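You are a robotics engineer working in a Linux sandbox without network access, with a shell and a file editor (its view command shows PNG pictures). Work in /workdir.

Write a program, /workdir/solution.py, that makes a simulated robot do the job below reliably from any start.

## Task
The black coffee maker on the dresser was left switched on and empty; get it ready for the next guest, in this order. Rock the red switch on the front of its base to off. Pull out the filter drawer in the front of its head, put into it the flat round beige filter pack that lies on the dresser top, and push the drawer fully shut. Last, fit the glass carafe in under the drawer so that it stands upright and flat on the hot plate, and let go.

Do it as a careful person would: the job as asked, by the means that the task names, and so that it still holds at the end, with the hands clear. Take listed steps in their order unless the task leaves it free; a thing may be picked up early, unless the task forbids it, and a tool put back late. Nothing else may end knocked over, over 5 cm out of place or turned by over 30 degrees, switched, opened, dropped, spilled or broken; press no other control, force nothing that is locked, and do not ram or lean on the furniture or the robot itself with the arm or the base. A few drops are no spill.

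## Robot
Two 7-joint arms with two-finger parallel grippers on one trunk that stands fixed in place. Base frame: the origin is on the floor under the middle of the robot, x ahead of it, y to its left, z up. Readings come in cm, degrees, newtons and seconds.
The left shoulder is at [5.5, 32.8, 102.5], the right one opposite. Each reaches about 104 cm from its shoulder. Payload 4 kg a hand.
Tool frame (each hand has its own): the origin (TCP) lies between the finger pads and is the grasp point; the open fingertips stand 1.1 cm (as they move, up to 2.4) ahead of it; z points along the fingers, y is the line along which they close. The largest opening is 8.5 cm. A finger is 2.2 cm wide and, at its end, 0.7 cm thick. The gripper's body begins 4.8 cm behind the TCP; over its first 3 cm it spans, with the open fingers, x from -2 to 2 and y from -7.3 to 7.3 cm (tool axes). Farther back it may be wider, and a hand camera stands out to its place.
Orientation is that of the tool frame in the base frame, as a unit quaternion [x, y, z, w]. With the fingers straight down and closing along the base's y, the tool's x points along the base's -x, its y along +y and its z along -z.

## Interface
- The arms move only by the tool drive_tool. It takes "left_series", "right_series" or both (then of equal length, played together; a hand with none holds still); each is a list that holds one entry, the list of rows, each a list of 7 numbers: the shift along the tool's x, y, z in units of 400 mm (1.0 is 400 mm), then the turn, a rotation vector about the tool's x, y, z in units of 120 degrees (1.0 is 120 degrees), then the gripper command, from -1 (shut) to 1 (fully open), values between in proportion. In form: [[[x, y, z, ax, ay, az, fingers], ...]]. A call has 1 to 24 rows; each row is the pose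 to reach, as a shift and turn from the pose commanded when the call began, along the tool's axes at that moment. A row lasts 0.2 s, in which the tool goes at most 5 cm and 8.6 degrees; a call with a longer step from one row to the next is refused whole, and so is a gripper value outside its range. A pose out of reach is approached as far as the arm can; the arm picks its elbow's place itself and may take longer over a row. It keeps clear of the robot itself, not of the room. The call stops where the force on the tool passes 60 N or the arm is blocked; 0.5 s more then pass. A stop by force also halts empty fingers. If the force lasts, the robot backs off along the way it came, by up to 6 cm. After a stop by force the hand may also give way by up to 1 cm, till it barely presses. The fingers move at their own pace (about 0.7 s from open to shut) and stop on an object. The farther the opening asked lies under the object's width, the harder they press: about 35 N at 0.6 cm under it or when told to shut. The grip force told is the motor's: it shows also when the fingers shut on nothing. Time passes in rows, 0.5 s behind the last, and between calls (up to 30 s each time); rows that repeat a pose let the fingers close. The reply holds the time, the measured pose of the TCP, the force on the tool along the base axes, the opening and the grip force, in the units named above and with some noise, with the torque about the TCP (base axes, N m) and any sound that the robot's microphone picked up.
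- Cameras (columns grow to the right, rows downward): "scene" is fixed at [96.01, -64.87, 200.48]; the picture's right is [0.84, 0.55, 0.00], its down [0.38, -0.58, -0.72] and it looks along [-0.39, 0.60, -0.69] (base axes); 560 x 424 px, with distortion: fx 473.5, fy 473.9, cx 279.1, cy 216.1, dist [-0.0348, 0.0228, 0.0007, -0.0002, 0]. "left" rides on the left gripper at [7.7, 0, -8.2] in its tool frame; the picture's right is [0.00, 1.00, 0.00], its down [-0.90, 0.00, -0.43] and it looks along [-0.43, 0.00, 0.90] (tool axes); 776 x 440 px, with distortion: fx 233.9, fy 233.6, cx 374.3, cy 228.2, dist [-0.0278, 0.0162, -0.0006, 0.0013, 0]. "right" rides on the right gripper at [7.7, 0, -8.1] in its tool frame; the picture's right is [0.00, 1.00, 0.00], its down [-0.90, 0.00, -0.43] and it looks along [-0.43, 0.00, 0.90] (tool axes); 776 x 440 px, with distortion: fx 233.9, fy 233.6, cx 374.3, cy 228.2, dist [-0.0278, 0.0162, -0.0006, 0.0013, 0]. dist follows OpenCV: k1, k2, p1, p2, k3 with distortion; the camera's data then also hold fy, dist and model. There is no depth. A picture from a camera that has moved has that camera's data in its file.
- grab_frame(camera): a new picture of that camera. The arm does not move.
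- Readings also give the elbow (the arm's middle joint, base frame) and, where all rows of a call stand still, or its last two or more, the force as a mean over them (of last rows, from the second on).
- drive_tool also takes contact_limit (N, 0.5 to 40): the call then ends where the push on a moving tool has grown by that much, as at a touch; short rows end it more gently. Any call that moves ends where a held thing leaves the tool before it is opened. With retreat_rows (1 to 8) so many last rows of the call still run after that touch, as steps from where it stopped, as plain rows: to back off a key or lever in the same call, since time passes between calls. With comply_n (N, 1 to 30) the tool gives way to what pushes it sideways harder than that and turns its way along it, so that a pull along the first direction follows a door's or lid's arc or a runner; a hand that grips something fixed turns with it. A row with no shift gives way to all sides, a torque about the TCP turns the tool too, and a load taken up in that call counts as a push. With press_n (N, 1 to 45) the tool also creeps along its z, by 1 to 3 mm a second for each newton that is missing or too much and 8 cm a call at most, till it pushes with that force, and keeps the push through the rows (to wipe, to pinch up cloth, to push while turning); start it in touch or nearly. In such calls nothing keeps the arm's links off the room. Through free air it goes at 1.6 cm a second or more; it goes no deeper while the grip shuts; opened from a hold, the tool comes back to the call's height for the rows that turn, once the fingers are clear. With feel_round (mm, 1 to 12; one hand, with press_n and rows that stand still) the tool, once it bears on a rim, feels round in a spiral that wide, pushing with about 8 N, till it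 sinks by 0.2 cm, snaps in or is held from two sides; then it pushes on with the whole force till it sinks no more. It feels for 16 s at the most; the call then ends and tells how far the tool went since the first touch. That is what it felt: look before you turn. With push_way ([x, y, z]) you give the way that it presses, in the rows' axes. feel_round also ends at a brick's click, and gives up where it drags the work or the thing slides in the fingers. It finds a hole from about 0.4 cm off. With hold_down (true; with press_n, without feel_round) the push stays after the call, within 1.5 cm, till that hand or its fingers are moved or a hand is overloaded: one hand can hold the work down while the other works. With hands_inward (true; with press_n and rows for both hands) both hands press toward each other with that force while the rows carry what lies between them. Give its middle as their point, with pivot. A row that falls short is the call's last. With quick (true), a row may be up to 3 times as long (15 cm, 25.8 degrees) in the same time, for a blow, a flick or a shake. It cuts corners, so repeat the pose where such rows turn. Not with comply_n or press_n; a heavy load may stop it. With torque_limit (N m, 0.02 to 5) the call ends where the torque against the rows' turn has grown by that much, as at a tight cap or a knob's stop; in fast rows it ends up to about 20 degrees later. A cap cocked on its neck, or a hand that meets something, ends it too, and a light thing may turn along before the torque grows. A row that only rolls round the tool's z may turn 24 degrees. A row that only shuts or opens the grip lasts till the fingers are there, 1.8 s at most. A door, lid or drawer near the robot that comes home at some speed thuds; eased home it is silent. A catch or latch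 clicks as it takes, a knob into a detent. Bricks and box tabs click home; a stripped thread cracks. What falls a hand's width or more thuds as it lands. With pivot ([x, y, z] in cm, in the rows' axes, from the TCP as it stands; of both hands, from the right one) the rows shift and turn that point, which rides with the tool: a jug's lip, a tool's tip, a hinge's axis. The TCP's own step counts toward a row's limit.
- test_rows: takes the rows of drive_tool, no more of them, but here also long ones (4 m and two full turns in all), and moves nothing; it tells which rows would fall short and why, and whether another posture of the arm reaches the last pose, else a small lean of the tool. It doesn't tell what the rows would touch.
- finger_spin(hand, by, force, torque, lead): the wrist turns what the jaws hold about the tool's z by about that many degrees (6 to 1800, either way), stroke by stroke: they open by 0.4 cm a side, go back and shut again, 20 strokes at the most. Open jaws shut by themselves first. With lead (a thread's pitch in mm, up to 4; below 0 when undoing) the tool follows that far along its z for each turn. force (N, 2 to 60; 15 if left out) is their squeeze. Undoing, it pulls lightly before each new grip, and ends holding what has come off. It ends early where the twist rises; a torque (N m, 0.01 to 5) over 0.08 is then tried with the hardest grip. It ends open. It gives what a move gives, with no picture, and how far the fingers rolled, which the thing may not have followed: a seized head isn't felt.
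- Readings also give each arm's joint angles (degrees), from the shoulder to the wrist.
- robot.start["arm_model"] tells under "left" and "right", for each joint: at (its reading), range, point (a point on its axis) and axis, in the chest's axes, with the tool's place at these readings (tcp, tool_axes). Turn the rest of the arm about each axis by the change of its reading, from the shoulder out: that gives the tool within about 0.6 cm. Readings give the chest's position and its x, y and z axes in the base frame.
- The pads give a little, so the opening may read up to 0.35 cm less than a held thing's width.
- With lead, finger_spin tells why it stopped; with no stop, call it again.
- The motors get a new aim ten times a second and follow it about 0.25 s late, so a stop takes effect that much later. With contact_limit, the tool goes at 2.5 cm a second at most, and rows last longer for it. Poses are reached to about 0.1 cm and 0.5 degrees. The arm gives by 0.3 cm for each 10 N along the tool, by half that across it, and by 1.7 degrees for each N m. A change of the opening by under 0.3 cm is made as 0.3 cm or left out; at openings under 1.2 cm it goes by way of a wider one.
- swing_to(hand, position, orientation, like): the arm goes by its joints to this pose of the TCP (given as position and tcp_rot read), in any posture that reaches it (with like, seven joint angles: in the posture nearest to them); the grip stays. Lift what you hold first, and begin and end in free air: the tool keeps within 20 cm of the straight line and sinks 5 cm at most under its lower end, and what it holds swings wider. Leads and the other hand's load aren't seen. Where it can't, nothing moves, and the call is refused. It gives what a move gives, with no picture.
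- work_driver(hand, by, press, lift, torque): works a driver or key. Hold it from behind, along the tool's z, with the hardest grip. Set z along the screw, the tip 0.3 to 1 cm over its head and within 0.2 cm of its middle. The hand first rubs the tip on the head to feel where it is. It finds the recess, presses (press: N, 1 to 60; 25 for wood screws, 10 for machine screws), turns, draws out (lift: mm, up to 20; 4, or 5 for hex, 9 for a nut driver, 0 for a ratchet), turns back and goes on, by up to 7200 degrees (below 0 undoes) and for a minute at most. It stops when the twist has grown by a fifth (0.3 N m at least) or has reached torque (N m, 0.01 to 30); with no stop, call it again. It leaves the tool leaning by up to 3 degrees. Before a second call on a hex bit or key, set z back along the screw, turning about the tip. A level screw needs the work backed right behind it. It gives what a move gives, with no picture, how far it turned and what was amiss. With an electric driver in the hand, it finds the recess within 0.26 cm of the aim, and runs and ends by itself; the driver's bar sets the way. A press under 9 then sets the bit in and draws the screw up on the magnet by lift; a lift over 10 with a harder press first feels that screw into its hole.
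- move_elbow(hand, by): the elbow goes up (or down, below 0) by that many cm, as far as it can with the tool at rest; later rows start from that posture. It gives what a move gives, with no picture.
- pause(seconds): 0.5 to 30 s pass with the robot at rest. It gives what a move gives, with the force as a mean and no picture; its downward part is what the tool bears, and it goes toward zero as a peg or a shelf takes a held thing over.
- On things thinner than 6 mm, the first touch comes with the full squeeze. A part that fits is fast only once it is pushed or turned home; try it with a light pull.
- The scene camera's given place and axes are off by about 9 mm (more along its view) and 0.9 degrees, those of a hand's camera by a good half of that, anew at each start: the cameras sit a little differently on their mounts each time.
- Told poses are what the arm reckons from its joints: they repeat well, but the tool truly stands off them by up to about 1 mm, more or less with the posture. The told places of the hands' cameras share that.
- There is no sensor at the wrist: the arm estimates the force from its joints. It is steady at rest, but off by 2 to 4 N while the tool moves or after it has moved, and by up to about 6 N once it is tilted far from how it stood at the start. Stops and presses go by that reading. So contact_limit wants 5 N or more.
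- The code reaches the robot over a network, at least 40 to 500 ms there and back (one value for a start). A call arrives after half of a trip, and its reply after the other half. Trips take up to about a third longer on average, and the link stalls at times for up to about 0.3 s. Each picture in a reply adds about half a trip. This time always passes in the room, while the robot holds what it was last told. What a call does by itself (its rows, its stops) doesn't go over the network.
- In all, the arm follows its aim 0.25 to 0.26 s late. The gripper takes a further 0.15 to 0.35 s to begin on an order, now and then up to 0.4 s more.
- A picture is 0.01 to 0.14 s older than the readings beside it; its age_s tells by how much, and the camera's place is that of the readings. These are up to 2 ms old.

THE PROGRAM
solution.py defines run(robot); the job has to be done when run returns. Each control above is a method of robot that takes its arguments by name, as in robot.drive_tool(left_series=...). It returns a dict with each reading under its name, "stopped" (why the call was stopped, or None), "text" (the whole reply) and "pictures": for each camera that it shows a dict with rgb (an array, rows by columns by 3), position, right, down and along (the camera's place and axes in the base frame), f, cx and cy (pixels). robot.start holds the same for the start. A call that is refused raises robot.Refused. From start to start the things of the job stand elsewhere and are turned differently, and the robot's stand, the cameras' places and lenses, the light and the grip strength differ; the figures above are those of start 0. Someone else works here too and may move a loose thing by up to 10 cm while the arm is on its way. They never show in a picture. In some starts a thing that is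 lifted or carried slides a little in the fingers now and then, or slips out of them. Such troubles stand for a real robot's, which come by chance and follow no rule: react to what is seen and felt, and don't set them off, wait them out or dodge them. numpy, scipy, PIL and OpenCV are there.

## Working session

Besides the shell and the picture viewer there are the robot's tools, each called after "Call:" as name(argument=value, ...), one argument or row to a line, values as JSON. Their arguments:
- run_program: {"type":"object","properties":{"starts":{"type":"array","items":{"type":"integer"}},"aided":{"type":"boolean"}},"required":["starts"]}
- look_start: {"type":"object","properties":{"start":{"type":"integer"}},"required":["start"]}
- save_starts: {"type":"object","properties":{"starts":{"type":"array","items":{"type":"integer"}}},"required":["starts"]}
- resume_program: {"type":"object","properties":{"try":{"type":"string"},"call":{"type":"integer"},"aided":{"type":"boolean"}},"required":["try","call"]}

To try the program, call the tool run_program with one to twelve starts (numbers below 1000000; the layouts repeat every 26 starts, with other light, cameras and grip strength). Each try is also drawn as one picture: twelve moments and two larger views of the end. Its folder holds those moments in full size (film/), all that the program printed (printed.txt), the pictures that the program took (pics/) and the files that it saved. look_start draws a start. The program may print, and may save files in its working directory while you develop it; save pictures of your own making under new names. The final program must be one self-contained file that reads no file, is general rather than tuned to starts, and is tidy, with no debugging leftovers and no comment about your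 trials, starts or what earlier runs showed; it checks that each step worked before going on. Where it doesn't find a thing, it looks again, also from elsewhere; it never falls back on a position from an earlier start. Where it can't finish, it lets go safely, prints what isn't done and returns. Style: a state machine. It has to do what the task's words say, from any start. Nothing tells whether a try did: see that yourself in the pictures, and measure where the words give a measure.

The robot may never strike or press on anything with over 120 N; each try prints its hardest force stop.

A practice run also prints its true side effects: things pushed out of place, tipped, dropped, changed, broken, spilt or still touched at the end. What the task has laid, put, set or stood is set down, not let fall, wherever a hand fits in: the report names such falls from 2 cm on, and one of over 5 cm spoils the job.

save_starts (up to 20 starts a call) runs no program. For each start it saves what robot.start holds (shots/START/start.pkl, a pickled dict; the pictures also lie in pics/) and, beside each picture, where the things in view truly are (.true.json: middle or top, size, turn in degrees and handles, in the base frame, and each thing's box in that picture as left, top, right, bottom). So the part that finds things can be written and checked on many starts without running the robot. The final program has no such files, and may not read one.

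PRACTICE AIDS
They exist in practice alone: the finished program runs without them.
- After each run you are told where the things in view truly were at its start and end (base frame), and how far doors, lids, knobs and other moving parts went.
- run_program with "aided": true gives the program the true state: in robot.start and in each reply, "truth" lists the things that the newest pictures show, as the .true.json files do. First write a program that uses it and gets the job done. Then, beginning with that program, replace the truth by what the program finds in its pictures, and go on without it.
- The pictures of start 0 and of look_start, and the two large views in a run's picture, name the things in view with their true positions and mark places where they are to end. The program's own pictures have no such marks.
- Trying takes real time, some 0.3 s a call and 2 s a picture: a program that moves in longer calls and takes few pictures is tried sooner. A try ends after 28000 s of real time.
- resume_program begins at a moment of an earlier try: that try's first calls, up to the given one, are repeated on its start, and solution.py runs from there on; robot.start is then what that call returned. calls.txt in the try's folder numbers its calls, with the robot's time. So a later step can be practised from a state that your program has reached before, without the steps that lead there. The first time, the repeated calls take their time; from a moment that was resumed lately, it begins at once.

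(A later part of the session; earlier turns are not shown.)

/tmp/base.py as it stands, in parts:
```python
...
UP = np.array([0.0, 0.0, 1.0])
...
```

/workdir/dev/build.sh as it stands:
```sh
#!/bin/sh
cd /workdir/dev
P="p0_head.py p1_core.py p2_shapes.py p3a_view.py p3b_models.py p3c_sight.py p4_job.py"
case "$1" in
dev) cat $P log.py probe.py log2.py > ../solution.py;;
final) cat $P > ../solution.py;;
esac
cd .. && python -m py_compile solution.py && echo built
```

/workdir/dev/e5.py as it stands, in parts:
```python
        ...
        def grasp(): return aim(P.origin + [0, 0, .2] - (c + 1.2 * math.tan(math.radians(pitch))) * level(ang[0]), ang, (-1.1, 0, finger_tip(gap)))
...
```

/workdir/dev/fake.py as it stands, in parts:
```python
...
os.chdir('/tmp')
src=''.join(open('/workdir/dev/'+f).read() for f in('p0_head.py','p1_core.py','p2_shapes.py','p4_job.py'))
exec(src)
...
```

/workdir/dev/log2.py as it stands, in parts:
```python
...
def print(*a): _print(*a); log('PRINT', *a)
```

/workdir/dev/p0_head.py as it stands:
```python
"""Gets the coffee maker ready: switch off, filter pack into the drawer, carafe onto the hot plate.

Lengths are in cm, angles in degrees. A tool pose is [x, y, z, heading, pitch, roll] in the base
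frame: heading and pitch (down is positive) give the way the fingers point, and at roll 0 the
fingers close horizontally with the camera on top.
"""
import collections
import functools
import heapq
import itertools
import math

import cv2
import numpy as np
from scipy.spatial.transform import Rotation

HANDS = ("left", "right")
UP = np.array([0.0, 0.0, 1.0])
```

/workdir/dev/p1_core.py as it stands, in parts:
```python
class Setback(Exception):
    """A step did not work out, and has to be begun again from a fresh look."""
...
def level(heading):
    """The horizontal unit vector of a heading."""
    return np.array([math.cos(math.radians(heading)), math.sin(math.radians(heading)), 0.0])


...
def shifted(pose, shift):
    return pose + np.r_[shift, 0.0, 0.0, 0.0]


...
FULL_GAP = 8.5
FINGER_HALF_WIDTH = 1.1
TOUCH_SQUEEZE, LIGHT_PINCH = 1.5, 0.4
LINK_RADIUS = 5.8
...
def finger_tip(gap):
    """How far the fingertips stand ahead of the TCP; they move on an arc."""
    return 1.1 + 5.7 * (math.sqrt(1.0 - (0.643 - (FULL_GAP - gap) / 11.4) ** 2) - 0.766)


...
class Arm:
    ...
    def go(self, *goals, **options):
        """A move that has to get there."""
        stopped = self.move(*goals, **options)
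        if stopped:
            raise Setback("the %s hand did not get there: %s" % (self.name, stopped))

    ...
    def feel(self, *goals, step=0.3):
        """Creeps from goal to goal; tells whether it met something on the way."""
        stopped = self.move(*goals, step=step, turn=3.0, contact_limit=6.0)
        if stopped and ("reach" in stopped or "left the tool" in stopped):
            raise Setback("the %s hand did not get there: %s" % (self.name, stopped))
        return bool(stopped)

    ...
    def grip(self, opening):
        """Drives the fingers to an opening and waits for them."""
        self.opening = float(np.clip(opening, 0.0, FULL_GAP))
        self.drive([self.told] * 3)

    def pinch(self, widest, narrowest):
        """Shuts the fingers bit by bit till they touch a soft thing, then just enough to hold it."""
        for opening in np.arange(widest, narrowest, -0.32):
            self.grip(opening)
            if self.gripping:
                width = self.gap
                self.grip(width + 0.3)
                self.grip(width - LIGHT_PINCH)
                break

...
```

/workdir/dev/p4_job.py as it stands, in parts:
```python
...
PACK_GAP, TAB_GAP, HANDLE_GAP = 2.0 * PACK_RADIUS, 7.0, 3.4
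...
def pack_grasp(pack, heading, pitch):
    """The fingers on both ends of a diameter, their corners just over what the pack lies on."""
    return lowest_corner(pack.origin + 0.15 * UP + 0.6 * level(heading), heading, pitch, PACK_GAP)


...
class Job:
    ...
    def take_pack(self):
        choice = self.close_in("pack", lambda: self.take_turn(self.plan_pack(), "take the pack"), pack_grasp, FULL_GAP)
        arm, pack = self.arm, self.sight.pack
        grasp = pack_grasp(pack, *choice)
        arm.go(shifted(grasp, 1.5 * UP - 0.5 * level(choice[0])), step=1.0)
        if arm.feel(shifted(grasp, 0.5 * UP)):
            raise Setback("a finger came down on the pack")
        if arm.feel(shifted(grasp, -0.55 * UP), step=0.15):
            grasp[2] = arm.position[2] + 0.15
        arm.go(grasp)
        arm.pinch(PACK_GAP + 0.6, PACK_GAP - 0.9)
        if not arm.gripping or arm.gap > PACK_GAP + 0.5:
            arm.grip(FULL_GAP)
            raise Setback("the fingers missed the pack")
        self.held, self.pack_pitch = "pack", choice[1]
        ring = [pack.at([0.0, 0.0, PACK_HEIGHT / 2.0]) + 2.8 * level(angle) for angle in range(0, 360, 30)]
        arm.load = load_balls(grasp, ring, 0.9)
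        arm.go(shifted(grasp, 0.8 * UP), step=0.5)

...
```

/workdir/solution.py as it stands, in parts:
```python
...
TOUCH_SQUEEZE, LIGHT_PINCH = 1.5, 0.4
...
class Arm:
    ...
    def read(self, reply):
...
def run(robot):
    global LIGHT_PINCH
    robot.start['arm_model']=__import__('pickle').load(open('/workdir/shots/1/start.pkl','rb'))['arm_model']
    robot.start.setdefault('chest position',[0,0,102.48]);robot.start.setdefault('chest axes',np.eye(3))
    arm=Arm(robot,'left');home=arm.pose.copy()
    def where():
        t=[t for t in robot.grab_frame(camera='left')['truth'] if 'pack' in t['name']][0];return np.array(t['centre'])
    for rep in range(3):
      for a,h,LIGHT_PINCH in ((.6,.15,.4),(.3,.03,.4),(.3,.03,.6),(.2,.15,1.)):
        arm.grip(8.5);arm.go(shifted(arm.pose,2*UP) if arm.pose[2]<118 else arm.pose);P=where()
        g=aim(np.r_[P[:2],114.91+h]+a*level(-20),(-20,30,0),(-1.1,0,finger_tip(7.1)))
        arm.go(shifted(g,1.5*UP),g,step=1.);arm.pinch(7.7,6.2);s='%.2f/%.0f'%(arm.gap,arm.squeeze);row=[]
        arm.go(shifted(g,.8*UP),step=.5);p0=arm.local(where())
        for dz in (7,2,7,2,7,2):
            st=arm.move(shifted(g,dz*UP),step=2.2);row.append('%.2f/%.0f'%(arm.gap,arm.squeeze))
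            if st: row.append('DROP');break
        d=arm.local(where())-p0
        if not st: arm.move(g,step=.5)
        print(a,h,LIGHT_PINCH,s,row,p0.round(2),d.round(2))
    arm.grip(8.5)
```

Call:
resume_program(
  try="026_start27",
  call=62,
  aided=true,
)

```text
start 27: the program ran to its end; ended at 357 s after 215 calls; force stops 0; side effects: none; picture: runs/028_start27/film.png
truly, at the start (base frame, cm): coffee maker switch middle [76.2, -2.5, 116.3], turned to 12.0 degrees (shut -12.0, open 12.0); coffee maker filter drawer middle [82.1, 1.5, 131.1], slid to 0.0 (shut 0.0, open 10.0); regular coffee filter pack middle [65.5, 10.5, 115.7], turned 135.0 degrees; coffee carafe middle [74.7, -25.4, 119.9], turned 1.0 degrees; coffee maker hot plate top [82.8, 1.5, 117.5], turned -90.0 degrees; top dresser drawer middle [72.3, 46.3, 90.7], slid to 0.0 (shut 0.0, open 35.2)
truly, at the end (base frame, cm): coffee maker switch middle [76.0, -2.4, 116.2], turned to -12.0 degrees (shut -12.0, open 12.0); coffee maker filter drawer middle [72.0, 1.6, 131.1], slid to 9.99 (shut 0.0, open 10.0); regular coffee filter pack middle [66.8, 10.8, 115.7], turned 131.0 degrees; brewer basket top [72.7, 1.6, 129.7], turned -90.0 degrees; coffee carafe middle [74.7, -25.4, 119.9], turned 1.0 degrees; coffee maker hot plate top [82.7, 1.5, 117.5], turned -90.0 degrees; television power key middle [81.4, 19.6, 126.0], slid to -0.0 (shut 0.0, open 0.2); television channel up key middle [81.4, 19.6, 129.0], slid to -0.0 (shut 0.0, open 0.2); television channel down key middle [81.4, 19.6, 132.0], slid to -0.0 (shut 0.0, open 0.2); coffee maker middle [86.9, 1.5, 125.8], turned -90.0 degrees; television volume up key middle [81.4, 19.6, 135.0], slid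 to -0.0 (shut 0.0, open 0.2); television volume down key middle [81.4, 19.6, 138.0], slid to -0.0 (shut 0.0, open 0.2); coffee maker water tank middle [93.5, 1.5, 125.2], turned -90.0 degrees; top dresser drawer middle [72.3, 46.3, 90.7], slid to 0.0 (shut 0.0, open 35.2)
truly, parts that move: coffee maker switch turns from -12 (shut) to 12 (open) degrees: 12 at the start, -12 to 12 on the way, -12 at the end; coffee maker filter drawer slides from 0 (shut) to 100 (open) mm: 0 at the start, 0 to 99.9 on the way, 99.9 at the end; top dresser drawer slides from 0 (shut) to 352 (open) mm: 0 at the start, 0 to 0 on the way, 0 at the end; television channel up key slides from 0 (shut) to 2 (open) mm: -0 at the start, -0 to -0 on the way, -0 at the end; television channel down key slides from 0 (shut) to 2 (open) mm: -0 at the start, -0 to -0 on the way, -0 at the end; television volume up key slides from 0 (shut) to 2 (open) mm: -0 at the start, -0 to -0 on the way, -0 at the end; television volume down key slides from 0 (shut) to 2 (open) mm: -0 at the start, -0 to -0 on the way, -0 at the end; television power key slides from 0 (shut) to 2 (open) mm: -0 at the start, -0 to -0 on the way, -0 at the end
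0.6 0.15 0.4 7.34/9 ['7.34/9', '7.34/9', '7.34/9', '7.34/9', '7.34/9', '7.34/9'] [-0.79 -0.04  0.84] [-0.05  0.04 -0.08]
0.3 0.03 0.4 7.34/10 ['7.34/9', '7.34/9', '7.34/9', '7.34/9', '7.34/9', '7.34/10'] [-0.67 -0.09  1.  ] [ 0.09  0.1  -0.03]
0.3 0.03 0.6 7.28/14 ['7.28/14', '7.28/13', '7.28/14', '7.28/14', '7.28/14', '7.28/14'] [-0.66 -0.07  1.  ] [0.07 0.01 0.12]
0.2 0.15 1.0 7.24/28 ['7.24/28', '7.24/28', '7.24/28', '7.24/28', '7.24/28', '7.24/28'] [-0.64 -0.08  1.12] [0.05 0.02 0.01]
0.6 0.15 0.4 7.34/10 ['6.97/0', 'DROP'] [-0.79 -0.06  0.9 ] [-6.28 -0.08  3.09]
0.3 0.03 0.4 7.24/12 ['7.24/12', '7.24/11', '6.94/0', 'DROP'] [-0.6  -0.11  1.08] [-5.92  0.    3.61]
0.3 0.03 0.6 7.21/14 ['7.21/14', '7.21/15', '7.21/14', '7.21/14', '7.21/14', '7.21/14'] [-0.64 -0.03  0.99] [-0.01 -0.09  0.07]
0.2 0.15 1.0 7.07/34 ['7.07/34', '7.07/34', '7.07/34', '7.07/35', '7.07/34', '7.07/34'] [-0.58 -0.07  1.35] [ 0.07 -0.02 -0.02]
0.6 0.15 0.4 7.21/8 ['7.21/8', '7.21/8', '6.94/0', 'DROP'] [-0.81 -0.05  0.91] [-6.05 -0.07  3.42]
0.3 0.03 0.4 7.21/8 ['7.21/8', '7.21/8', '7.21/8', '7.21/8', '7.21/8', '7.21/7'] [-0.61 -0.13  1.02] [0.02 0.06 0.06]
0.3 0.03 0.6 7.17/13 ['7.17/14', '7.17/13', '7.17/13', '7.17/13', '7.17/13', '7.17/13'] [-0.56 -0.08  1.18] [ 0.06  0.   -0.  ]
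0.2 0.15 1.0 7.07/28 ['7.07/28', '7.07/28', '7.07/28', '7.07/28', '7.07/28', '7.07/27'] [-0.5  -0.07  1.31] [-0.04 -0.02  0.01]
```

```bash
cd /workdir; python - <<'E'
s=open('solution.py').read()
s=s.replace("for rep in range(3):","for rep in range(7):").replace("for a,h,LIGHT_PINCH in ((.6,.15,.4),(.3,.03,.4),(.3,.03,.6),(.2,.15,1.)):","for a,h,LIGHT_PINCH,pace in ((.3,.03,.62,2.2),(.3,.03,.4,2.2),(.3,.03,.4,.8)):")
s=s.replace("step=2.2);row.append('%.2f/%.0f'%(arm.gap,arm.squeeze))","step=pace);row.append('%.0f'%(arm.squeeze))").replace("print(a,h,LIGHT_PINCH,s,row,p0.round(2),d.round(2))","print(LIGHT_PINCH,pace,s,' '.join(row),d.round(1))")
s=s.replace("row.append('DROP')","row.append('DROP%.1f'%(arm.position[2]-g[2]))")
open('solution.py','w').write(s)
E
```

```text
(no output)
```

Call:
resume_program(
  try="026_start27",
  call=62,
  aided=true,
)

```text
start 27: the program ran to its end; ended at 613 s after 397 calls; force stops 0; side effects: none; picture: runs/029_start27/film.png
truly, at the start (base frame, cm): coffee maker switch middle [76.2, -2.5, 116.3], turned to 12.0 degrees (shut -12.0, open 12.0); coffee maker filter drawer middle [82.1, 1.5, 131.1], slid to 0.0 (shut 0.0, open 10.0); regular coffee filter pack middle [65.5, 10.5, 115.7], turned 135.0 degrees; coffee carafe middle [74.7, -25.4, 119.9], turned 1.0 degrees; coffee maker hot plate top [82.8, 1.5, 117.5], turned -90.0 degrees; top dresser drawer middle [72.3, 46.3, 90.7], slid to 0.0 (shut 0.0, open 35.2)
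truly, at the end (base frame, cm): coffee maker switch middle [76.0, -2.4, 116.2], turned to -12.0 degrees (shut -12.0, open 12.0); coffee maker filter drawer middle [72.0, 1.6, 131.1], slid to 9.99 (shut 0.0, open 10.0); regular coffee filter pack middle [67.5, 11.1, 115.7], turned 125.0 degrees; brewer basket top [72.7, 1.6, 129.7], turned -90.0 degrees; coffee carafe middle [74.7, -25.4, 119.9], turned 1.0 degrees; coffee maker hot plate top [82.7, 1.5, 117.5], turned -90.0 degrees; television power key middle [81.4, 19.6, 126.0], slid to -0.0 (shut 0.0, open 0.2); television channel up key middle [81.4, 19.6, 129.0], slid to -0.0 (shut 0.0, open 0.2); television channel down key middle [81.4, 19.6, 132.0], slid to -0.0 (shut 0.0, open 0.2); coffee maker middle [86.9, 1.5, 125.8], turned -90.0 degrees; television volume up key middle [81.4, 19.6, 135.0], slid to -0.0 (shut 0.0, open 0.2); television volume down key middle [81.4, 19.6, 138.0], slid to -0.0 (shut 0.0, open 0.2); coffee maker water tank middle [93.5, 1.5, 125.2], turned -90.0 degrees; top dresser drawer middle [72.3, 46.3, 90.7], slid to 0.0 (shut 0.0, open 35.2)
truly, parts that move: coffee maker switch turns from -12 (shut) to 12 (open) degrees: 12 at the start, -12 to 12 on the way, -12 at the end; coffee maker filter drawer slides from 0 (shut) to 100 (open) mm: 0 at the start, 0 to 99.9 on the way, 99.9 at the end; top dresser drawer slides from 0 (shut) to 352 (open) mm: 0 at the start, 0 to 0 on the way, 0 at the end; television channel up key slides from 0 (shut) to 2 (open) mm: -0 at the start, -0 to -0 on the way, -0 at the end; television channel down key slides from 0 (shut) to 2 (open) mm: -0 at the start, -0 to -0 on the way, -0 at the end; television volume up key slides from 0 (shut) to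 2 (open) mm: -0 at the start, -0 to -0 on the way, -0 at the end; television volume down key slides from 0 (shut) to 2 (open) mm: -0 at the start, -0 to -0 on the way, -0 at the end; television power key slides from 0 (shut) to 2 (open) mm: -0 at the start, -0 to -0 on the way, -0 at the end
0.62 2.2 7.28/14 14 14 14 14 14 14 [0.1 0.  0. ]
0.4 2.2 7.31/9 9 9 10 9 6 5 [ 0.  -0.   0.3]
0.4 0.8 7.28/9 8 8 10 9 9 9 [0. 0. 0.]
0.62 2.2 7.24/14 14 13 14 14 14 11 [-0.   0.1  0.3]
0.4 2.2 7.17/14 0 DROP7.0 [-6.   0.1  3.3]
0.4 0.8 7.07/10 10 10 10 10 10 10 [ 0.1  0.  -0. ]
0.62 2.2 7.04/18 16 16 16 17 17 16 [-0.  0.  0.]
0.4 2.2 7.04/10 10 10 10 9 10 10 [0.  0.1 0. ]
0.4 0.8 7.04/10 10 9 0 DROP5.5 [-4.8  0.1  2.6]
0.62 2.2 7.04/17 17 16 16 16 16 16 [-0.1  0.1 -0.1]
0.4 2.2 7.04/10 10 10 11 10 10 11 [ 0.  0. -0.]
0.4 0.8 7.04/10 10 10 9 10 10 9 [-0.   0.1  0. ]
0.62 2.2 7.00/19 18 18 19 19 18 18 [ 0.1 -0.  -0. ]
0.4 2.2 7.04/9 9 9 8 8 9 9 [ 0. -0. -0.]
0.4 0.8 7.04/10 10 10 10 10 9 9 [-0.1  0.  -0.1]
0.62 2.2 7.00/16 18 17 17 17 17 17 [-0. -0.  0.]
0.4 2.2 7.04/10 10 9 10 0 DROP2.0 [-1.7 -0.   0.8]
0.4 0.8 7.04/10 10 9 10 10 9 10 [ 0.  0. -0.]
0.62 2.2 7.00/17 17 17 17 17 17 17 [0.  0.  0.1]
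0.4 2.2 7.04/10 10 10 10 0 DROP2.0 [-1.7 -0.   0.9]
0.4 0.8 7.04/10 10 10 10 10 10 10 [0.  0.  0.1]
```

```bash
cd /workdir/dev; python - <<'E'
def sub(f,a,b,n=1):
    s=open(f).read();assert s.count(a)==n,(f,a,s.count(a));open(f,'w').write(s.replace(a,b))
f='p1_core.py'
sub(f,'TOUCH_SQUEEZE, LIGHT_PINCH = 1.5, 0.4','TOUCH_SQUEEZE, SAFE_SQUEEZE = 1.5, 16.0')
sub(f,'''        """Shuts the fingers bit by bit till they touch a soft thing, then just enough to hold it."""
''','''        """Shuts the fingers bit by bit till they touch a soft thing, then as far as it bears without a dent."""
''')
sub(f,'''                self.grip(width - LIGHT_PINCH)
''','''                self.grip(width - 0.58)
                if self.squeeze < SAFE_SQUEEZE and self.gap > width - 0.09:
                    self.grip(width - 0.89)
''')
f='p4_job.py'
sub(f,'0.15 * UP + 0.6 * level(heading)','0.1 * UP + 0.35 * level(heading)')
sub(f,'''        if arm.feel(shifted(grasp, -0.55 * UP), step=0.15):
            grasp[2] = arm.position[2] + 0.15
''','''        if arm.feel(shifted(grasp, -0.8 * UP), step=0.15) or arm.position[2] > grasp[2] - 0.6:
            grasp[2] = arm.position[2] + (finger_tip(PACK_GAP) - finger_tip(FULL_GAP)) * math.sin(math.radians(choice[1]))
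''')
E
grep -n "def take_pack" -A22 p4_job.py
```

```text
430:    def take_pack(self):
431-        choice = self.close_in("pack", lambda: self.take_turn(self.plan_pack(), "take the pack"), pack_grasp, FULL_GAP)
432-        arm, pack = self.arm, self.sight.pack
433-        grasp = pack_grasp(pack, *choice)
434-        arm.go(shifted(grasp, 1.5 * UP - 0.5 * level(choice[0])), step=1.0)
435-        if arm.feel(shifted(grasp, 0.5 * UP)):
436-            raise Setback("a finger came down on the pack")
437-        if arm.feel(shifted(grasp, -0.8 * UP), step=0.15) or arm.position[2] > grasp[2] - 0.6:
438-            grasp[2] = arm.position[2] + (finger_tip(PACK_GAP) - finger_tip(FULL_GAP)) * math.sin(math.radians(choice[1]))
439-        arm.go(grasp)
440-        arm.pinch(PACK_GAP + 0.6, PACK_GAP - 0.9)
441-        if not arm.gripping or arm.gap > PACK_GAP + 0.5:
442-            arm.grip(FULL_GAP)
443-            raise Setback("the fingers missed the pack")
444-        self.held, self.pack_pitch = "pack", choice[1]
445-        ring = [pack.at([0.0, 0.0, PACK_HEIGHT / 2.0]) + 2.8 * level(angle) for angle in range(0, 360, 30)]
446-        arm.load = load_balls(grasp, ring, 0.9)
447-        arm.go(shifted(grasp, 0.8 * UP), step=0.5)
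448-
449-    def set_pack_aside(self):
450-        """Lays the held pack on a free spot beside the drawer's way."""
451-        arm, maker = self.arm, self.sight.maker
452-        solids = self.obstacles(arm, "dresser", out=DRAWER_TRAVEL)
```

```bash
cd /workdir/dev; python - <<'E'
def sub(f,a,b,n=1):
    s=open(f).read();assert s.count(a)==n,(f,a,s.count(a));open(f,'w').write(s.replace(a,b))
f='p4_job.py'
sub(f,'''        if arm.feel(shifted(grasp, -0.8 * UP), step=0.15) or arm.position[2] > grasp[2] - 0.6:
            grasp[2] = arm.position[2] + (finger_tip(PACK_GAP) - finger_tip(FULL_GAP)) * math.sin(math.radians(choice[1]))
        arm.go(grasp)
        arm.pinch(PACK_GAP + 0.6, PACK_GAP - 0.9)
        if not arm.gripping or arm.gap > PACK_GAP + 0.5:
''','''        arm.feel(shifted(grasp, -0.8 * UP), step=0.15)
        sinking = (finger_tip(PACK_GAP) - finger_tip(FULL_GAP)) * math.sin(math.radians(choice[1]))
        grasp[2] += np.clip(arm.position[2] + sinking - grasp[2], -0.4, 0.3)
        arm.go(grasp)
        arm.pinch(PACK_GAP + 0.6, PACK_GAP - 0.7)
        if not arm.gripping or abs(arm.gap - PACK_GAP) > 0.55:
''')
sub(f,'''        arm.go(shifted(grasp, 0.8 * UP), step=0.5)

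''','''        arm.go(shifted(grasp, 0.8 * UP), step=0.5)
        if not arm.gripping:
            raise Setback("the pack did not come up")

''')
E
./build.sh dev; sed -n '/def pinch/,/break/p' p1_core.py
```

```text
built
    def pinch(self, widest, narrowest):
        """Shuts the fingers bit by bit till they touch a soft thing, then as far as it bears without a dent."""
        for opening in np.arange(widest, narrowest, -0.32):
            self.grip(opening)
            if self.gripping:
                width = self.gap
                self.grip(width + 0.3)
                self.grip(width - 0.58)
                if self.squeeze < SAFE_SQUEEZE and self.gap > width - 0.09:
                    self.grip(width - 0.89)
                break
```

Call:
run_program(
  starts=[30,27,38,41,45,47,49,51],
  aided=true,
)

```text
start 30: the program ran to its end; ended at 341 s after 219 calls; force stops 0; side effects: none; picture: runs/030_start30/film.png
truly, at the start (base frame, cm): coffee maker switch middle [66.2, 2.5, 116.3], turned to 12.0 degrees (shut -12.0, open 12.0); coffee maker filter drawer middle [72.1, 6.5, 131.1], slid to 0.0 (shut 0.0, open 10.0); regular coffee filter pack middle [55.8, 14.5, 115.7], turned 149.0 degrees; coffee carafe middle [70.7, -27.6, 119.9], turned 78.0 degrees; coffee maker hot plate top [72.8, 6.5, 117.5], turned -90.0 degrees; television power key middle [71.4, 24.6, 126.0], slid to -0.0 (shut 0.0, open 0.2); top dresser drawer middle [62.3, 51.3, 90.7], slid to 0.0 (shut 0.0, open 35.2); television channel up key middle [71.4, 24.6, 129.0], slid to -0.0 (shut 0.0, open 0.2); television channel down key middle [71.4, 24.6, 132.0], slid to -0.0 (shut 0.0, open 0.2); television volume up key middle [71.4, 24.6, 135.0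], slid to -0.0 (shut 0.0, open 0.2); television volume down key middle [71.4, 24.6, 138.0], slid to -0.0 (shut 0.0, open 0.2)
truly, at the end (base frame, cm): coffee maker switch middle [66.3, 2.6, 116.2], turned to -12.0 degrees (shut -12.0, open 12.0); coffee maker filter drawer middle [72.3, 6.6, 131.1], slid to 0.0 (shut 0.0, open 10.0); coffee carafe middle [71.0, 6.6, 122.4], turned -1.0 degrees; coffee maker hot plate top [73.0, 6.6, 117.5], turned -91.0 degrees; television volume down key middle [71.4, 24.6, 138.0], slid to -0.0 (shut 0.0, open 0.2); television volume up key middle [71.4, 24.6, 135.0], slid to -0.0 (shut 0.0, open 0.2); television channel down key middle [71.4, 24.6, 132.0], slid to -0.0 (shut 0.0, open 0.2); television channel up key middle [71.4, 24.6, 129.0], slid to -0.0 (shut 0.0, open 0.2); television power key middle [71.4, 24.6, 126.0], slid to -0.0 (shut 0.0, open 0.2); television middle [72.0, 65.2, 142.2], turned -90.0 degrees
truly, parts that move: coffee maker switch turns from -12 (shut) to 12 (open) degrees: 12 at the start, -12 to 12 on the way, -12 at the end; coffee maker filter drawer slides from 0 (shut) to 100 (open) mm: 0 at the start, 0 to 100 on the way, 0 at the end; television power key slides from 0 (shut) to 2 (open) mm: -0 at the start, -0 to -0 on the way, -0 at the end; top dresser drawer slides from 0 (shut) to 352 (open) mm: 0 at the start, 0 to 0 on the way, 0 at the end; television channel up key slides from 0 (shut) to 2 (open) mm: -0 at the start, -0 to -0 on the way, -0 at the end; television channel down key slides from 0 (shut) to 2 (open) mm: -0 at the start, -0 to -0 on the way, -0 at the end; television volume up key slides from 0 (shut) to 2 (open) mm: -0 at the start, -0 to -0 on the way, -0 at the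 end; television volume down key slides from 0 (shut) to 2 (open) mm: -0 at the start, -0 to -0 on the way, -0 at the end
The coffee maker is ready.

start 27: the program ran to its end; ended at 240 s after 166 calls; force stops 0; side effects: none; picture: runs/030_start27/film.png
truly, at the start (base frame, cm): coffee maker switch middle [76.2, -2.5, 116.3], turned to 12.0 degrees (shut -12.0, open 12.0); coffee maker filter drawer middle [82.1, 1.5, 131.1], slid to 0.0 (shut 0.0, open 10.0); regular coffee filter pack middle [65.5, 10.5, 115.7], turned 135.0 degrees; coffee carafe middle [74.7, -25.4, 119.9], turned 1.0 degrees; coffee maker hot plate top [82.8, 1.5, 117.5], turned -90.0 degrees; top dresser drawer middle [72.3, 46.3, 90.7], slid to 0.0 (shut 0.0, open 35.2)
truly, at the end (base frame, cm): coffee maker switch middle [76.7, -2.6, 116.2], turned to -12.0 degrees (shut -12.0, open 12.0); coffee maker filter drawer middle [82.7, 1.4, 131.1], slid to 0.0 (shut 0.0, open 10.0); coffee carafe middle [81.5, 1.3, 122.4], turned -1.0 degrees; coffee maker hot plate top [83.4, 1.4, 117.5], turned -90.0 degrees; television volume down key middle [81.4, 19.6, 138.0], slid to -0.0 (shut 0.0, open 0.2); television volume up key middle [81.4, 19.6, 135.0], slid to -0.0 (shut 0.0, open 0.2); television channel down key middle [81.4, 19.6, 132.0], slid to -0.0 (shut 0.0, open 0.2); television channel up key middle [81.4, 19.6, 129.0], slid to -0.0 (shut 0.0, open 0.2); television power key middle [81.4, 19.6, 126.0], slid to -0.0 (shut 0.0, open 0.2)
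truly, parts that move: coffee maker switch turns from -12 (shut) to 12 (open) degrees: 12 at the start, -12 to 12 on the way, -12 at the end; coffee maker filter drawer slides from 0 (shut) to 100 (open) mm: 0 at the start, 0 to 100 on the way, 0 at the end; top dresser drawer slides from 0 (shut) to 352 (open) mm: 0 at the start, 0 to 0 on the way, 0 at the end; television volume down key slides from 0 (shut) to 2 (open) mm: -0 at the start, -0 to -0 on the way, -0 at the end; television volume up key slides from 0 (shut) to 2 (open) mm: -0 at the start, -0 to -0 on the way, -0 at the end; television channel down key slides from 0 (shut) to 2 (open) mm: -0 at the start, -0 to -0 on the way, -0 at the end; television channel up key slides from 0 (shut) to 2 (open) mm: -0 at the start, -0 to -0 on the way, -0 at the end; television power key slides from 0 (shut) to 2 (open) mm: -0 at the start, -0 to -0 on the way, -0 at the end
The coffee maker is ready.

start 38: the program ran to its end; ended at 323 s after 204 calls; force stops 0; side effects: none; picture: runs/030_start38/film.png
truly, at the start (base frame, cm): coffee maker switch middle [71.2, 7.5, 116.3], turned to 12.0 degrees (shut -12.0, open 12.0); coffee maker filter drawer middle [77.1, 11.5, 131.1], slid to 0.0 (shut 0.0, open 10.0); regular coffee filter pack middle [59.7, 22.5, 115.7], turned -56.0 degrees; coffee carafe middle [64.3, -17.7, 119.9], turned 45.0 degrees; coffee maker hot plate top [77.8, 11.5, 117.5], turned -90.0 degrees; top dresser drawer middle [67.3, 56.3, 90.7], slid to 0.0 (shut 0.0, open 35.2)
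truly, at the end (base frame, cm): coffee maker switch middle [70.9, 7.5, 116.2], turned to -12.0 degrees (shut -12.0, open 12.0); coffee maker filter drawer middle [76.9, 11.4, 131.1], slid to 0.0 (shut 0.0, open 10.0); coffee carafe middle [75.6, 11.3, 122.4], turned -1.0 degrees; coffee maker hot plate top [77.6, 11.4, 117.5], turned -90.0 degrees; television volume down key middle [76.4, 29.6, 138.0], slid to -0.0 (shut 0.0, open 0.2); television volume up key middle [76.4, 29.6, 135.0], slid to -0.0 (shut 0.0, open 0.2); television channel down key middle [76.4, 29.6, 132.0], slid to -0.0 (shut 0.0, open 0.2); television channel up key middle [76.4, 29.6, 129.0], slid to -0.0 (shut 0.0, open 0.2); television power key middle [76.4, 29.6, 126.0], slid to -0.0 (shut 0.0, open 0.2)
truly, parts that move: coffee maker switch turns from -12 (shut) to 12 (open) degrees: 12 at the start, -12 to 12 on the way, -12 at the end; coffee maker filter drawer slides from 0 (shut) to 100 (open) mm: 0 at the start, 0 to 100 on the way, 0 at the end; top dresser drawer slides from 0 (shut) to 352 (open) mm: 0 at the start, 0 to 0 on the way, 0 at the end; television volume down key slides from 0 (shut) to 2 (open) mm: -0 at the start, -0 to -0 on the way, -0 at the end; television volume up key slides from 0 (shut) to 2 (open) mm: -0 at the start, -0 to -0 on the way, -0 at the end; television channel down key slides from 0 (shut) to 2 (open) mm: -0 at the start, -0 to -0 on the way, -0 at the end; television channel up key slides from 0 (shut) to 2 (open) mm: -0 at the start, -0 to -0 on the way, -0 at the end; television power key slides from 0 (shut) to 2 (open) mm: -0 at the start, -0 to -0 on the way, -0 at the end
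The coffee maker is ready.

start 41: the program ran to its end; ended at 288 s after 179 calls; force stops 0; side effects: none; picture: runs/030_start41/film.png
truly, at the start (base frame, cm): coffee maker switch middle [76.2, 2.5, 116.3], turned to 12.0 degrees (shut -12.0, open 12.0); coffee maker filter drawer middle [82.1, 6.5, 131.1], slid to 0.0 (shut 0.0, open 10.0); regular coffee filter pack middle [67.2, 11.9, 115.7], turned -60.0 degrees; coffee carafe middle [60.6, -16.2, 119.9], turned -93.0 degrees; coffee maker hot plate top [82.8, 6.5, 117.5], turned -90.0 degrees
truly, at the end (base frame, cm): coffee maker switch middle [75.9, 2.6, 116.2], turned to -12.0 degrees (shut -12.0, open 12.0); coffee maker filter drawer middle [81.9, 6.6, 131.1], slid to 0.0 (shut 0.0, open 10.0); coffee carafe middle [80.5, 6.6, 122.4], turned 0.0 degrees; coffee maker hot plate top [82.6, 6.6, 117.5], turned -90.0 degrees; television volume down key middle [81.4, 24.6, 138.0], slid to -0.0 (shut 0.0, open 0.2); television volume up key middle [81.4, 24.6, 135.0], slid to -0.0 (shut 0.0, open 0.2); television channel down key middle [81.4, 24.6, 132.0], slid to -0.0 (shut 0.0, open 0.2); television channel up key middle [81.4, 24.6, 129.0], slid to -0.0 (shut 0.0, open 0.2); television power key middle [81.4, 24.6, 126.0], slid to -0.0 (shut 0.0, open 0.2)
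truly, parts that move: coffee maker switch turns from -12 (shut) to 12 (open) degrees: 12 at the start, -12 to 12 on the way, -12 at the end; coffee maker filter drawer slides from 0 (shut) to 100 (open) mm: 0 at the start, 0 to 100 on the way, 0 at the end; television volume down key slides from 0 (shut) to 2 (open) mm: -0 at the start, -0 to -0 on the way, -0 at the end; television volume up key slides from 0 (shut) to 2 (open) mm: -0 at the start, -0 to -0 on the way, -0 at the end; television channel down key slides from 0 (shut) to 2 (open) mm: -0 at the start, -0 to -0 on the way, -0 at the end; television channel up key slides from 0 (shut) to 2 (open) mm: -0 at the start, -0 to -0 on the way, -0 at the end; television power key slides from 0 (shut) to 2 (open) mm: -0 at the start, -0 to -0 on the way, -0 at the end
The coffee maker is ready.

start 45: the program ran to its end; ended at 249 s after 180 calls; force stops 0; side effects: none; picture: runs/030_start45/film.png
truly, at the start (base frame, cm): coffee maker switch middle [71.2, -2.5, 116.3], turned to 12.0 degrees (shut -12.0, open 12.0); coffee maker filter drawer middle [77.1, 1.5, 131.1], slid to 0.0 (shut 0.0, open 10.0); regular coffee filter pack middle [63.2, 5.7, 115.7], turned -103.0 degrees; coffee carafe middle [57.8, -12.9, 119.9], turned -157.0 degrees; coffee maker hot plate top [77.8, 1.5, 117.5], turned -90.0 degrees; top dresser drawer middle [67.3, 46.3, 90.7], slid to 0.0 (shut 0.0, open 35.2); television channel up key middle [76.4, 19.6, 129.0], slid to -0.0 (shut 0.0, open 0.2)
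truly, at the end (base frame, cm): coffee maker switch middle [71.0, -2.5, 116.2], turned to -12.0 degrees (shut -12.0, open 12.0); coffee maker filter drawer middle [77.0, 1.4, 131.1], slid to 0.0 (shut 0.0, open 10.0); coffee carafe middle [76.4, 2.7, 122.4], turned -46.0 degrees; coffee maker hot plate top [77.7, 1.4, 117.5], turned -90.0 degrees; television volume down key middle [76.4, 19.6, 138.0], slid to -0.0 (shut 0.0, open 0.2); television volume up key middle [76.4, 19.6, 135.0], slid to -0.0 (shut 0.0, open 0.2); television channel down key middle [76.4, 19.6, 132.0], slid to -0.0 (shut 0.0, open 0.2); television channel up key middle [76.4, 19.6, 129.0], slid to -0.0 (shut 0.0, open 0.2); television power key middle [76.4, 19.6, 126.0], slid to -0.0 (shut 0.0, open 0.2); television middle [77.0, 60.2, 142.2], turned -90.0 degrees
truly, parts that move: coffee maker switch turns from -12 (shut) to 12 (open) degrees: 12 at the start, -12 to 12 on the way, -12 at the end; coffee maker filter drawer slides from 0 (shut) to 100 (open) mm: 0 at the start, 0 to 100 on the way, 0 at the end; top dresser drawer slides from 0 (shut) to 352 (open) mm: 0 at the start, 0 to 0 on the way, 0 at the end; television channel up key slides from 0 (shut) to 2 (open) mm: -0 at the start, -0 to -0 on the way, -0 at the end; television volume down key slides from 0 (shut) to 2 (open) mm: -0 at the start, -0 to -0 on the way, -0 at the end; television volume up key slides from 0 (shut) to 2 (open) mm: -0 at the start, -0 to -0 on the way, -0 at the end; television channel down key slides from 0 (shut) to 2 (open) mm: -0 at the start, -0 to -0 on the way, -0 at the end; television power key slides from 0 (shut) to 2 (open) mm: -0 at the start, -0 to -0 on the way, -0 at the end
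The coffee maker is ready.

start 47: the program ran to its end; ended at 272 s after 181 calls; force stops 0; side effects: none; picture: runs/030_start47/film.png
truly, at the start (base frame, cm): coffee maker switch middle [66.2, 2.5, 116.3], turned to 12.0 degrees (shut -12.0, open 12.0); coffee maker filter drawer middle [72.1, 6.5, 131.1], slid to 0.0 (shut 0.0, open 10.0); regular coffee filter pack middle [60.6, 18.2, 115.7], turned 79.0 degrees; coffee carafe middle [62.2, -24.7, 119.9], turned -71.0 degrees; coffee maker hot plate top [72.8, 6.5, 117.5], turned -90.0 degrees; top dresser drawer middle [62.3, 51.3, 90.7], slid to 0.0 (shut 0.0, open 35.2); television channel down key middle [71.4, 24.6, 132.0], slid to -0.0 (shut 0.0, open 0.2); television volume up key middle [71.4, 24.6, 135.0], slid to -0.0 (shut 0.0, open 0.2); television volume down key middle [71.4, 24.6, 138.0], slid to -0.0 (shut 0.0, open 0.2)
truly, at the end (base frame, cm): coffee maker switch middle [66.5, 2.4, 116.2], turned to -12.0 degrees (shut -12.0, open 12.0); coffee maker filter drawer middle [72.5, 6.4, 131.1], slid to 0.0 (shut 0.0, open 10.0); coffee carafe middle [71.4, 6.3, 122.4], turned -1.0 degrees; coffee maker hot plate top [73.1, 6.4, 117.5], turned -90.0 degrees; television volume down key middle [71.4, 24.6, 138.0], slid to -0.0 (shut 0.0, open 0.2); television volume up key middle [71.4, 24.6, 135.0], slid to -0.0 (shut 0.0, open 0.2); television channel down key middle [71.4, 24.6, 132.0], slid to -0.0 (shut 0.0, open 0.2); television channel up key middle [71.4, 24.6, 129.0], slid to -0.0 (shut 0.0, open 0.2); television power key middle [71.4, 24.6, 126.0], slid to -0.0 (shut 0.0, open 0.2); television middle [72.0, 65.2, 142.2], turned -90.0 degrees
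truly, parts that move: coffee maker switch turns from -12 (shut) to 12 (open) degrees: 12 at the start, -12 to 12 on the way, -12 at the end; coffee maker filter drawer slides from 0 (shut) to 100 (open) mm: 0 at the start, 0 to 100 on the way, 0 at the end; top dresser drawer slides from 0 (shut) to 352 (open) mm: 0 at the start, 0 to 0 on the way, 0 at the end; television channel down key slides from 0 (shut) to 2 (open) mm: -0 at the start, -0 to -0 on the way, -0 at the end; television volume up key slides from 0 (shut) to 2 (open) mm: -0 at the start, -0 to -0 on the way, -0 at the end; television volume down key slides from 0 (shut) to 2 (open) mm: -0 at the start, -0 to -0 on the way, -0 at the end; television channel up key slides from 0 (shut) to 2 (open) mm: -0 at the start, -0 to -0 on the way, -0 at the end; television power key slides from 0 (shut) to 2 (open) mm: -0 at the start, -0 to -0 on the way, -0 at the end
The coffee maker is ready.

start 49: the program ran to its end; ended at 317 s after 215 calls; force stops 0; side effects: none; picture: runs/030_start49/film.png
truly, at the start (base frame, cm): coffee maker switch middle [71.2, 7.5, 116.3], turned to 12.0 degrees (shut -12.0, open 12.0); coffee maker filter drawer middle [77.1, 11.5, 131.1], slid to 0.0 (shut 0.0, open 10.0); regular coffee filter pack middle [65.7, 21.1, 115.7], turned -16.0 degrees; coffee carafe middle [60.4, -22.8, 119.9], turned -127.0 degrees; coffee maker hot plate top [77.8, 11.5, 117.5], turned -90.0 degrees; top dresser drawer middle [67.3, 56.3, 90.7], slid to 0.0 (shut 0.0, open 35.2)
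truly, at the end (base frame, cm): coffee maker switch middle [71.3, 7.5, 116.2], turned to -12.0 degrees (shut -12.0, open 12.0); coffee maker filter drawer middle [77.2, 11.5, 131.1], slid to 0.0 (shut 0.0, open 10.0); coffee carafe middle [76.1, 12.1, 122.4], turned -15.0 degrees; coffee maker hot plate top [77.9, 11.5, 117.5], turned -90.0 degrees; television volume down key middle [76.4, 29.6, 138.0], slid to -0.0 (shut 0.0, open 0.2); television volume up key middle [76.4, 29.6, 135.0], slid to -0.0 (shut 0.0, open 0.2); television channel down key middle [76.4, 29.6, 132.0], slid to -0.0 (shut 0.0, open 0.2); television channel up key middle [76.4, 29.6, 129.0], slid to -0.0 (shut 0.0, open 0.2); television power key middle [76.4, 29.6, 126.0], slid to -0.0 (shut 0.0, open 0.2)
truly, parts that move: coffee maker switch turns from -12 (shut) to 12 (open) degrees: 12 at the start, -12 to 12 on the way, -12 at the end; coffee maker filter drawer slides from 0 (shut) to 100 (open) mm: 0 at the start, 0 to 100 on the way, 0 at the end; top dresser drawer slides from 0 (shut) to 352 (open) mm: 0 at the start, 0 to 0 on the way, 0 at the end; television volume down key slides from 0 (shut) to 2 (open) mm: -0 at the start, -0 to -0 on the way, -0 at the end; television volume up key slides from 0 (shut) to 2 (open) mm: -0 at the start, -0 to -0 on the way, -0 at the end; television channel down key slides from 0 (shut) to 2 (open) mm: -0 at the start, -0 to -0 on the way, -0 at the end; television channel up key slides from 0 (shut) to 2 (open) mm: -0 at the start, -0 to -0 on the way, -0 at the end; television power key slides from 0 (shut) to 2 (open) mm: -0 at the start, -0 to -0 on the way, -0 at the end
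load_pack: the left hand did not get there: stopped in row 4 (left hand): the held thing left the tool; the commanded pose is now the measured one
The coffee maker is ready.

start 51: the program ran to its end; ended at 287 s after 199 calls; force stops 0; side effects: none; picture: runs/030_start51/film.png
truly, at the start (base frame, cm): coffee maker switch middle [76.2, -2.5, 116.3], turned to 12.0 degrees (shut -12.0, open 12.0); coffee maker filter drawer middle [82.1, 1.5, 131.1], slid to 0.0 (shut 0.0, open 10.0); regular coffee filter pack middle [69.5, 11.4, 115.7], turned 170.0 degrees; coffee carafe middle [81.0, -32.7, 119.9], turned 94.0 degrees; coffee maker hot plate top [82.8, 1.5, 117.5], turned -90.0 degrees; top dresser drawer middle [72.3, 46.3, 90.7], slid to 0.0 (shut 0.0, open 35.2)
truly, at the end (base frame, cm): coffee maker switch middle [76.0, -2.5, 116.2], turned to -12.0 degrees (shut -12.0, open 12.0); coffee maker filter drawer middle [82.0, 1.5, 131.1], slid to 0.0 (shut 0.0, open 10.0); coffee carafe middle [80.6, 0.7, 122.4], turned 14.0 degrees; coffee maker hot plate top [82.6, 1.5, 117.5], turned -90.0 degrees; television volume down key middle [81.4, 19.6, 138.0], slid to -0.0 (shut 0.0, open 0.2); television volume up key middle [81.4, 19.6, 135.0], slid to -0.0 (shut 0.0, open 0.2); television channel down key middle [81.4, 19.6, 132.0], slid to -0.0 (shut 0.0, open 0.2); television channel up key middle [81.4, 19.6, 129.0], slid to -0.0 (shut 0.0, open 0.2); television power key middle [81.4, 19.6, 126.0], slid to -0.0 (shut 0.0, open 0.2)
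truly, parts that move: coffee maker switch turns from -12 (shut) to 12 (open) degrees: 12 at the start, -12 to 12 on the way, -12 at the end; coffee maker filter drawer slides from 0 (shut) to 100 (open) mm: 0 at the start, 0 to 99.8 on the way, 0 at the end; top dresser drawer slides from 0 (shut) to 352 (open) mm: 0 at the start, 0 to 0 on the way, 0 at the end; television volume down key slides from 0 (shut) to 2 (open) mm: -0 at the start, -0 to -0 on the way, -0 at the end; television volume up key slides from 0 (shut) to 2 (open) mm: -0 at the start, -0 to -0 on the way, -0 at the end; television channel down key slides from 0 (shut) to 2 (open) mm: -0 at the start, -0 to -0 on the way, -0 at the end; television channel up key slides from 0 (shut) to 2 (open) mm: -0 at the start, -0 to -0 on the way, -0 at the end; television power key slides from 0 (shut) to 2 (open) mm: -0 at the start, -0 to -0 on the way, -0 at the end
The coffee maker is ready.
```

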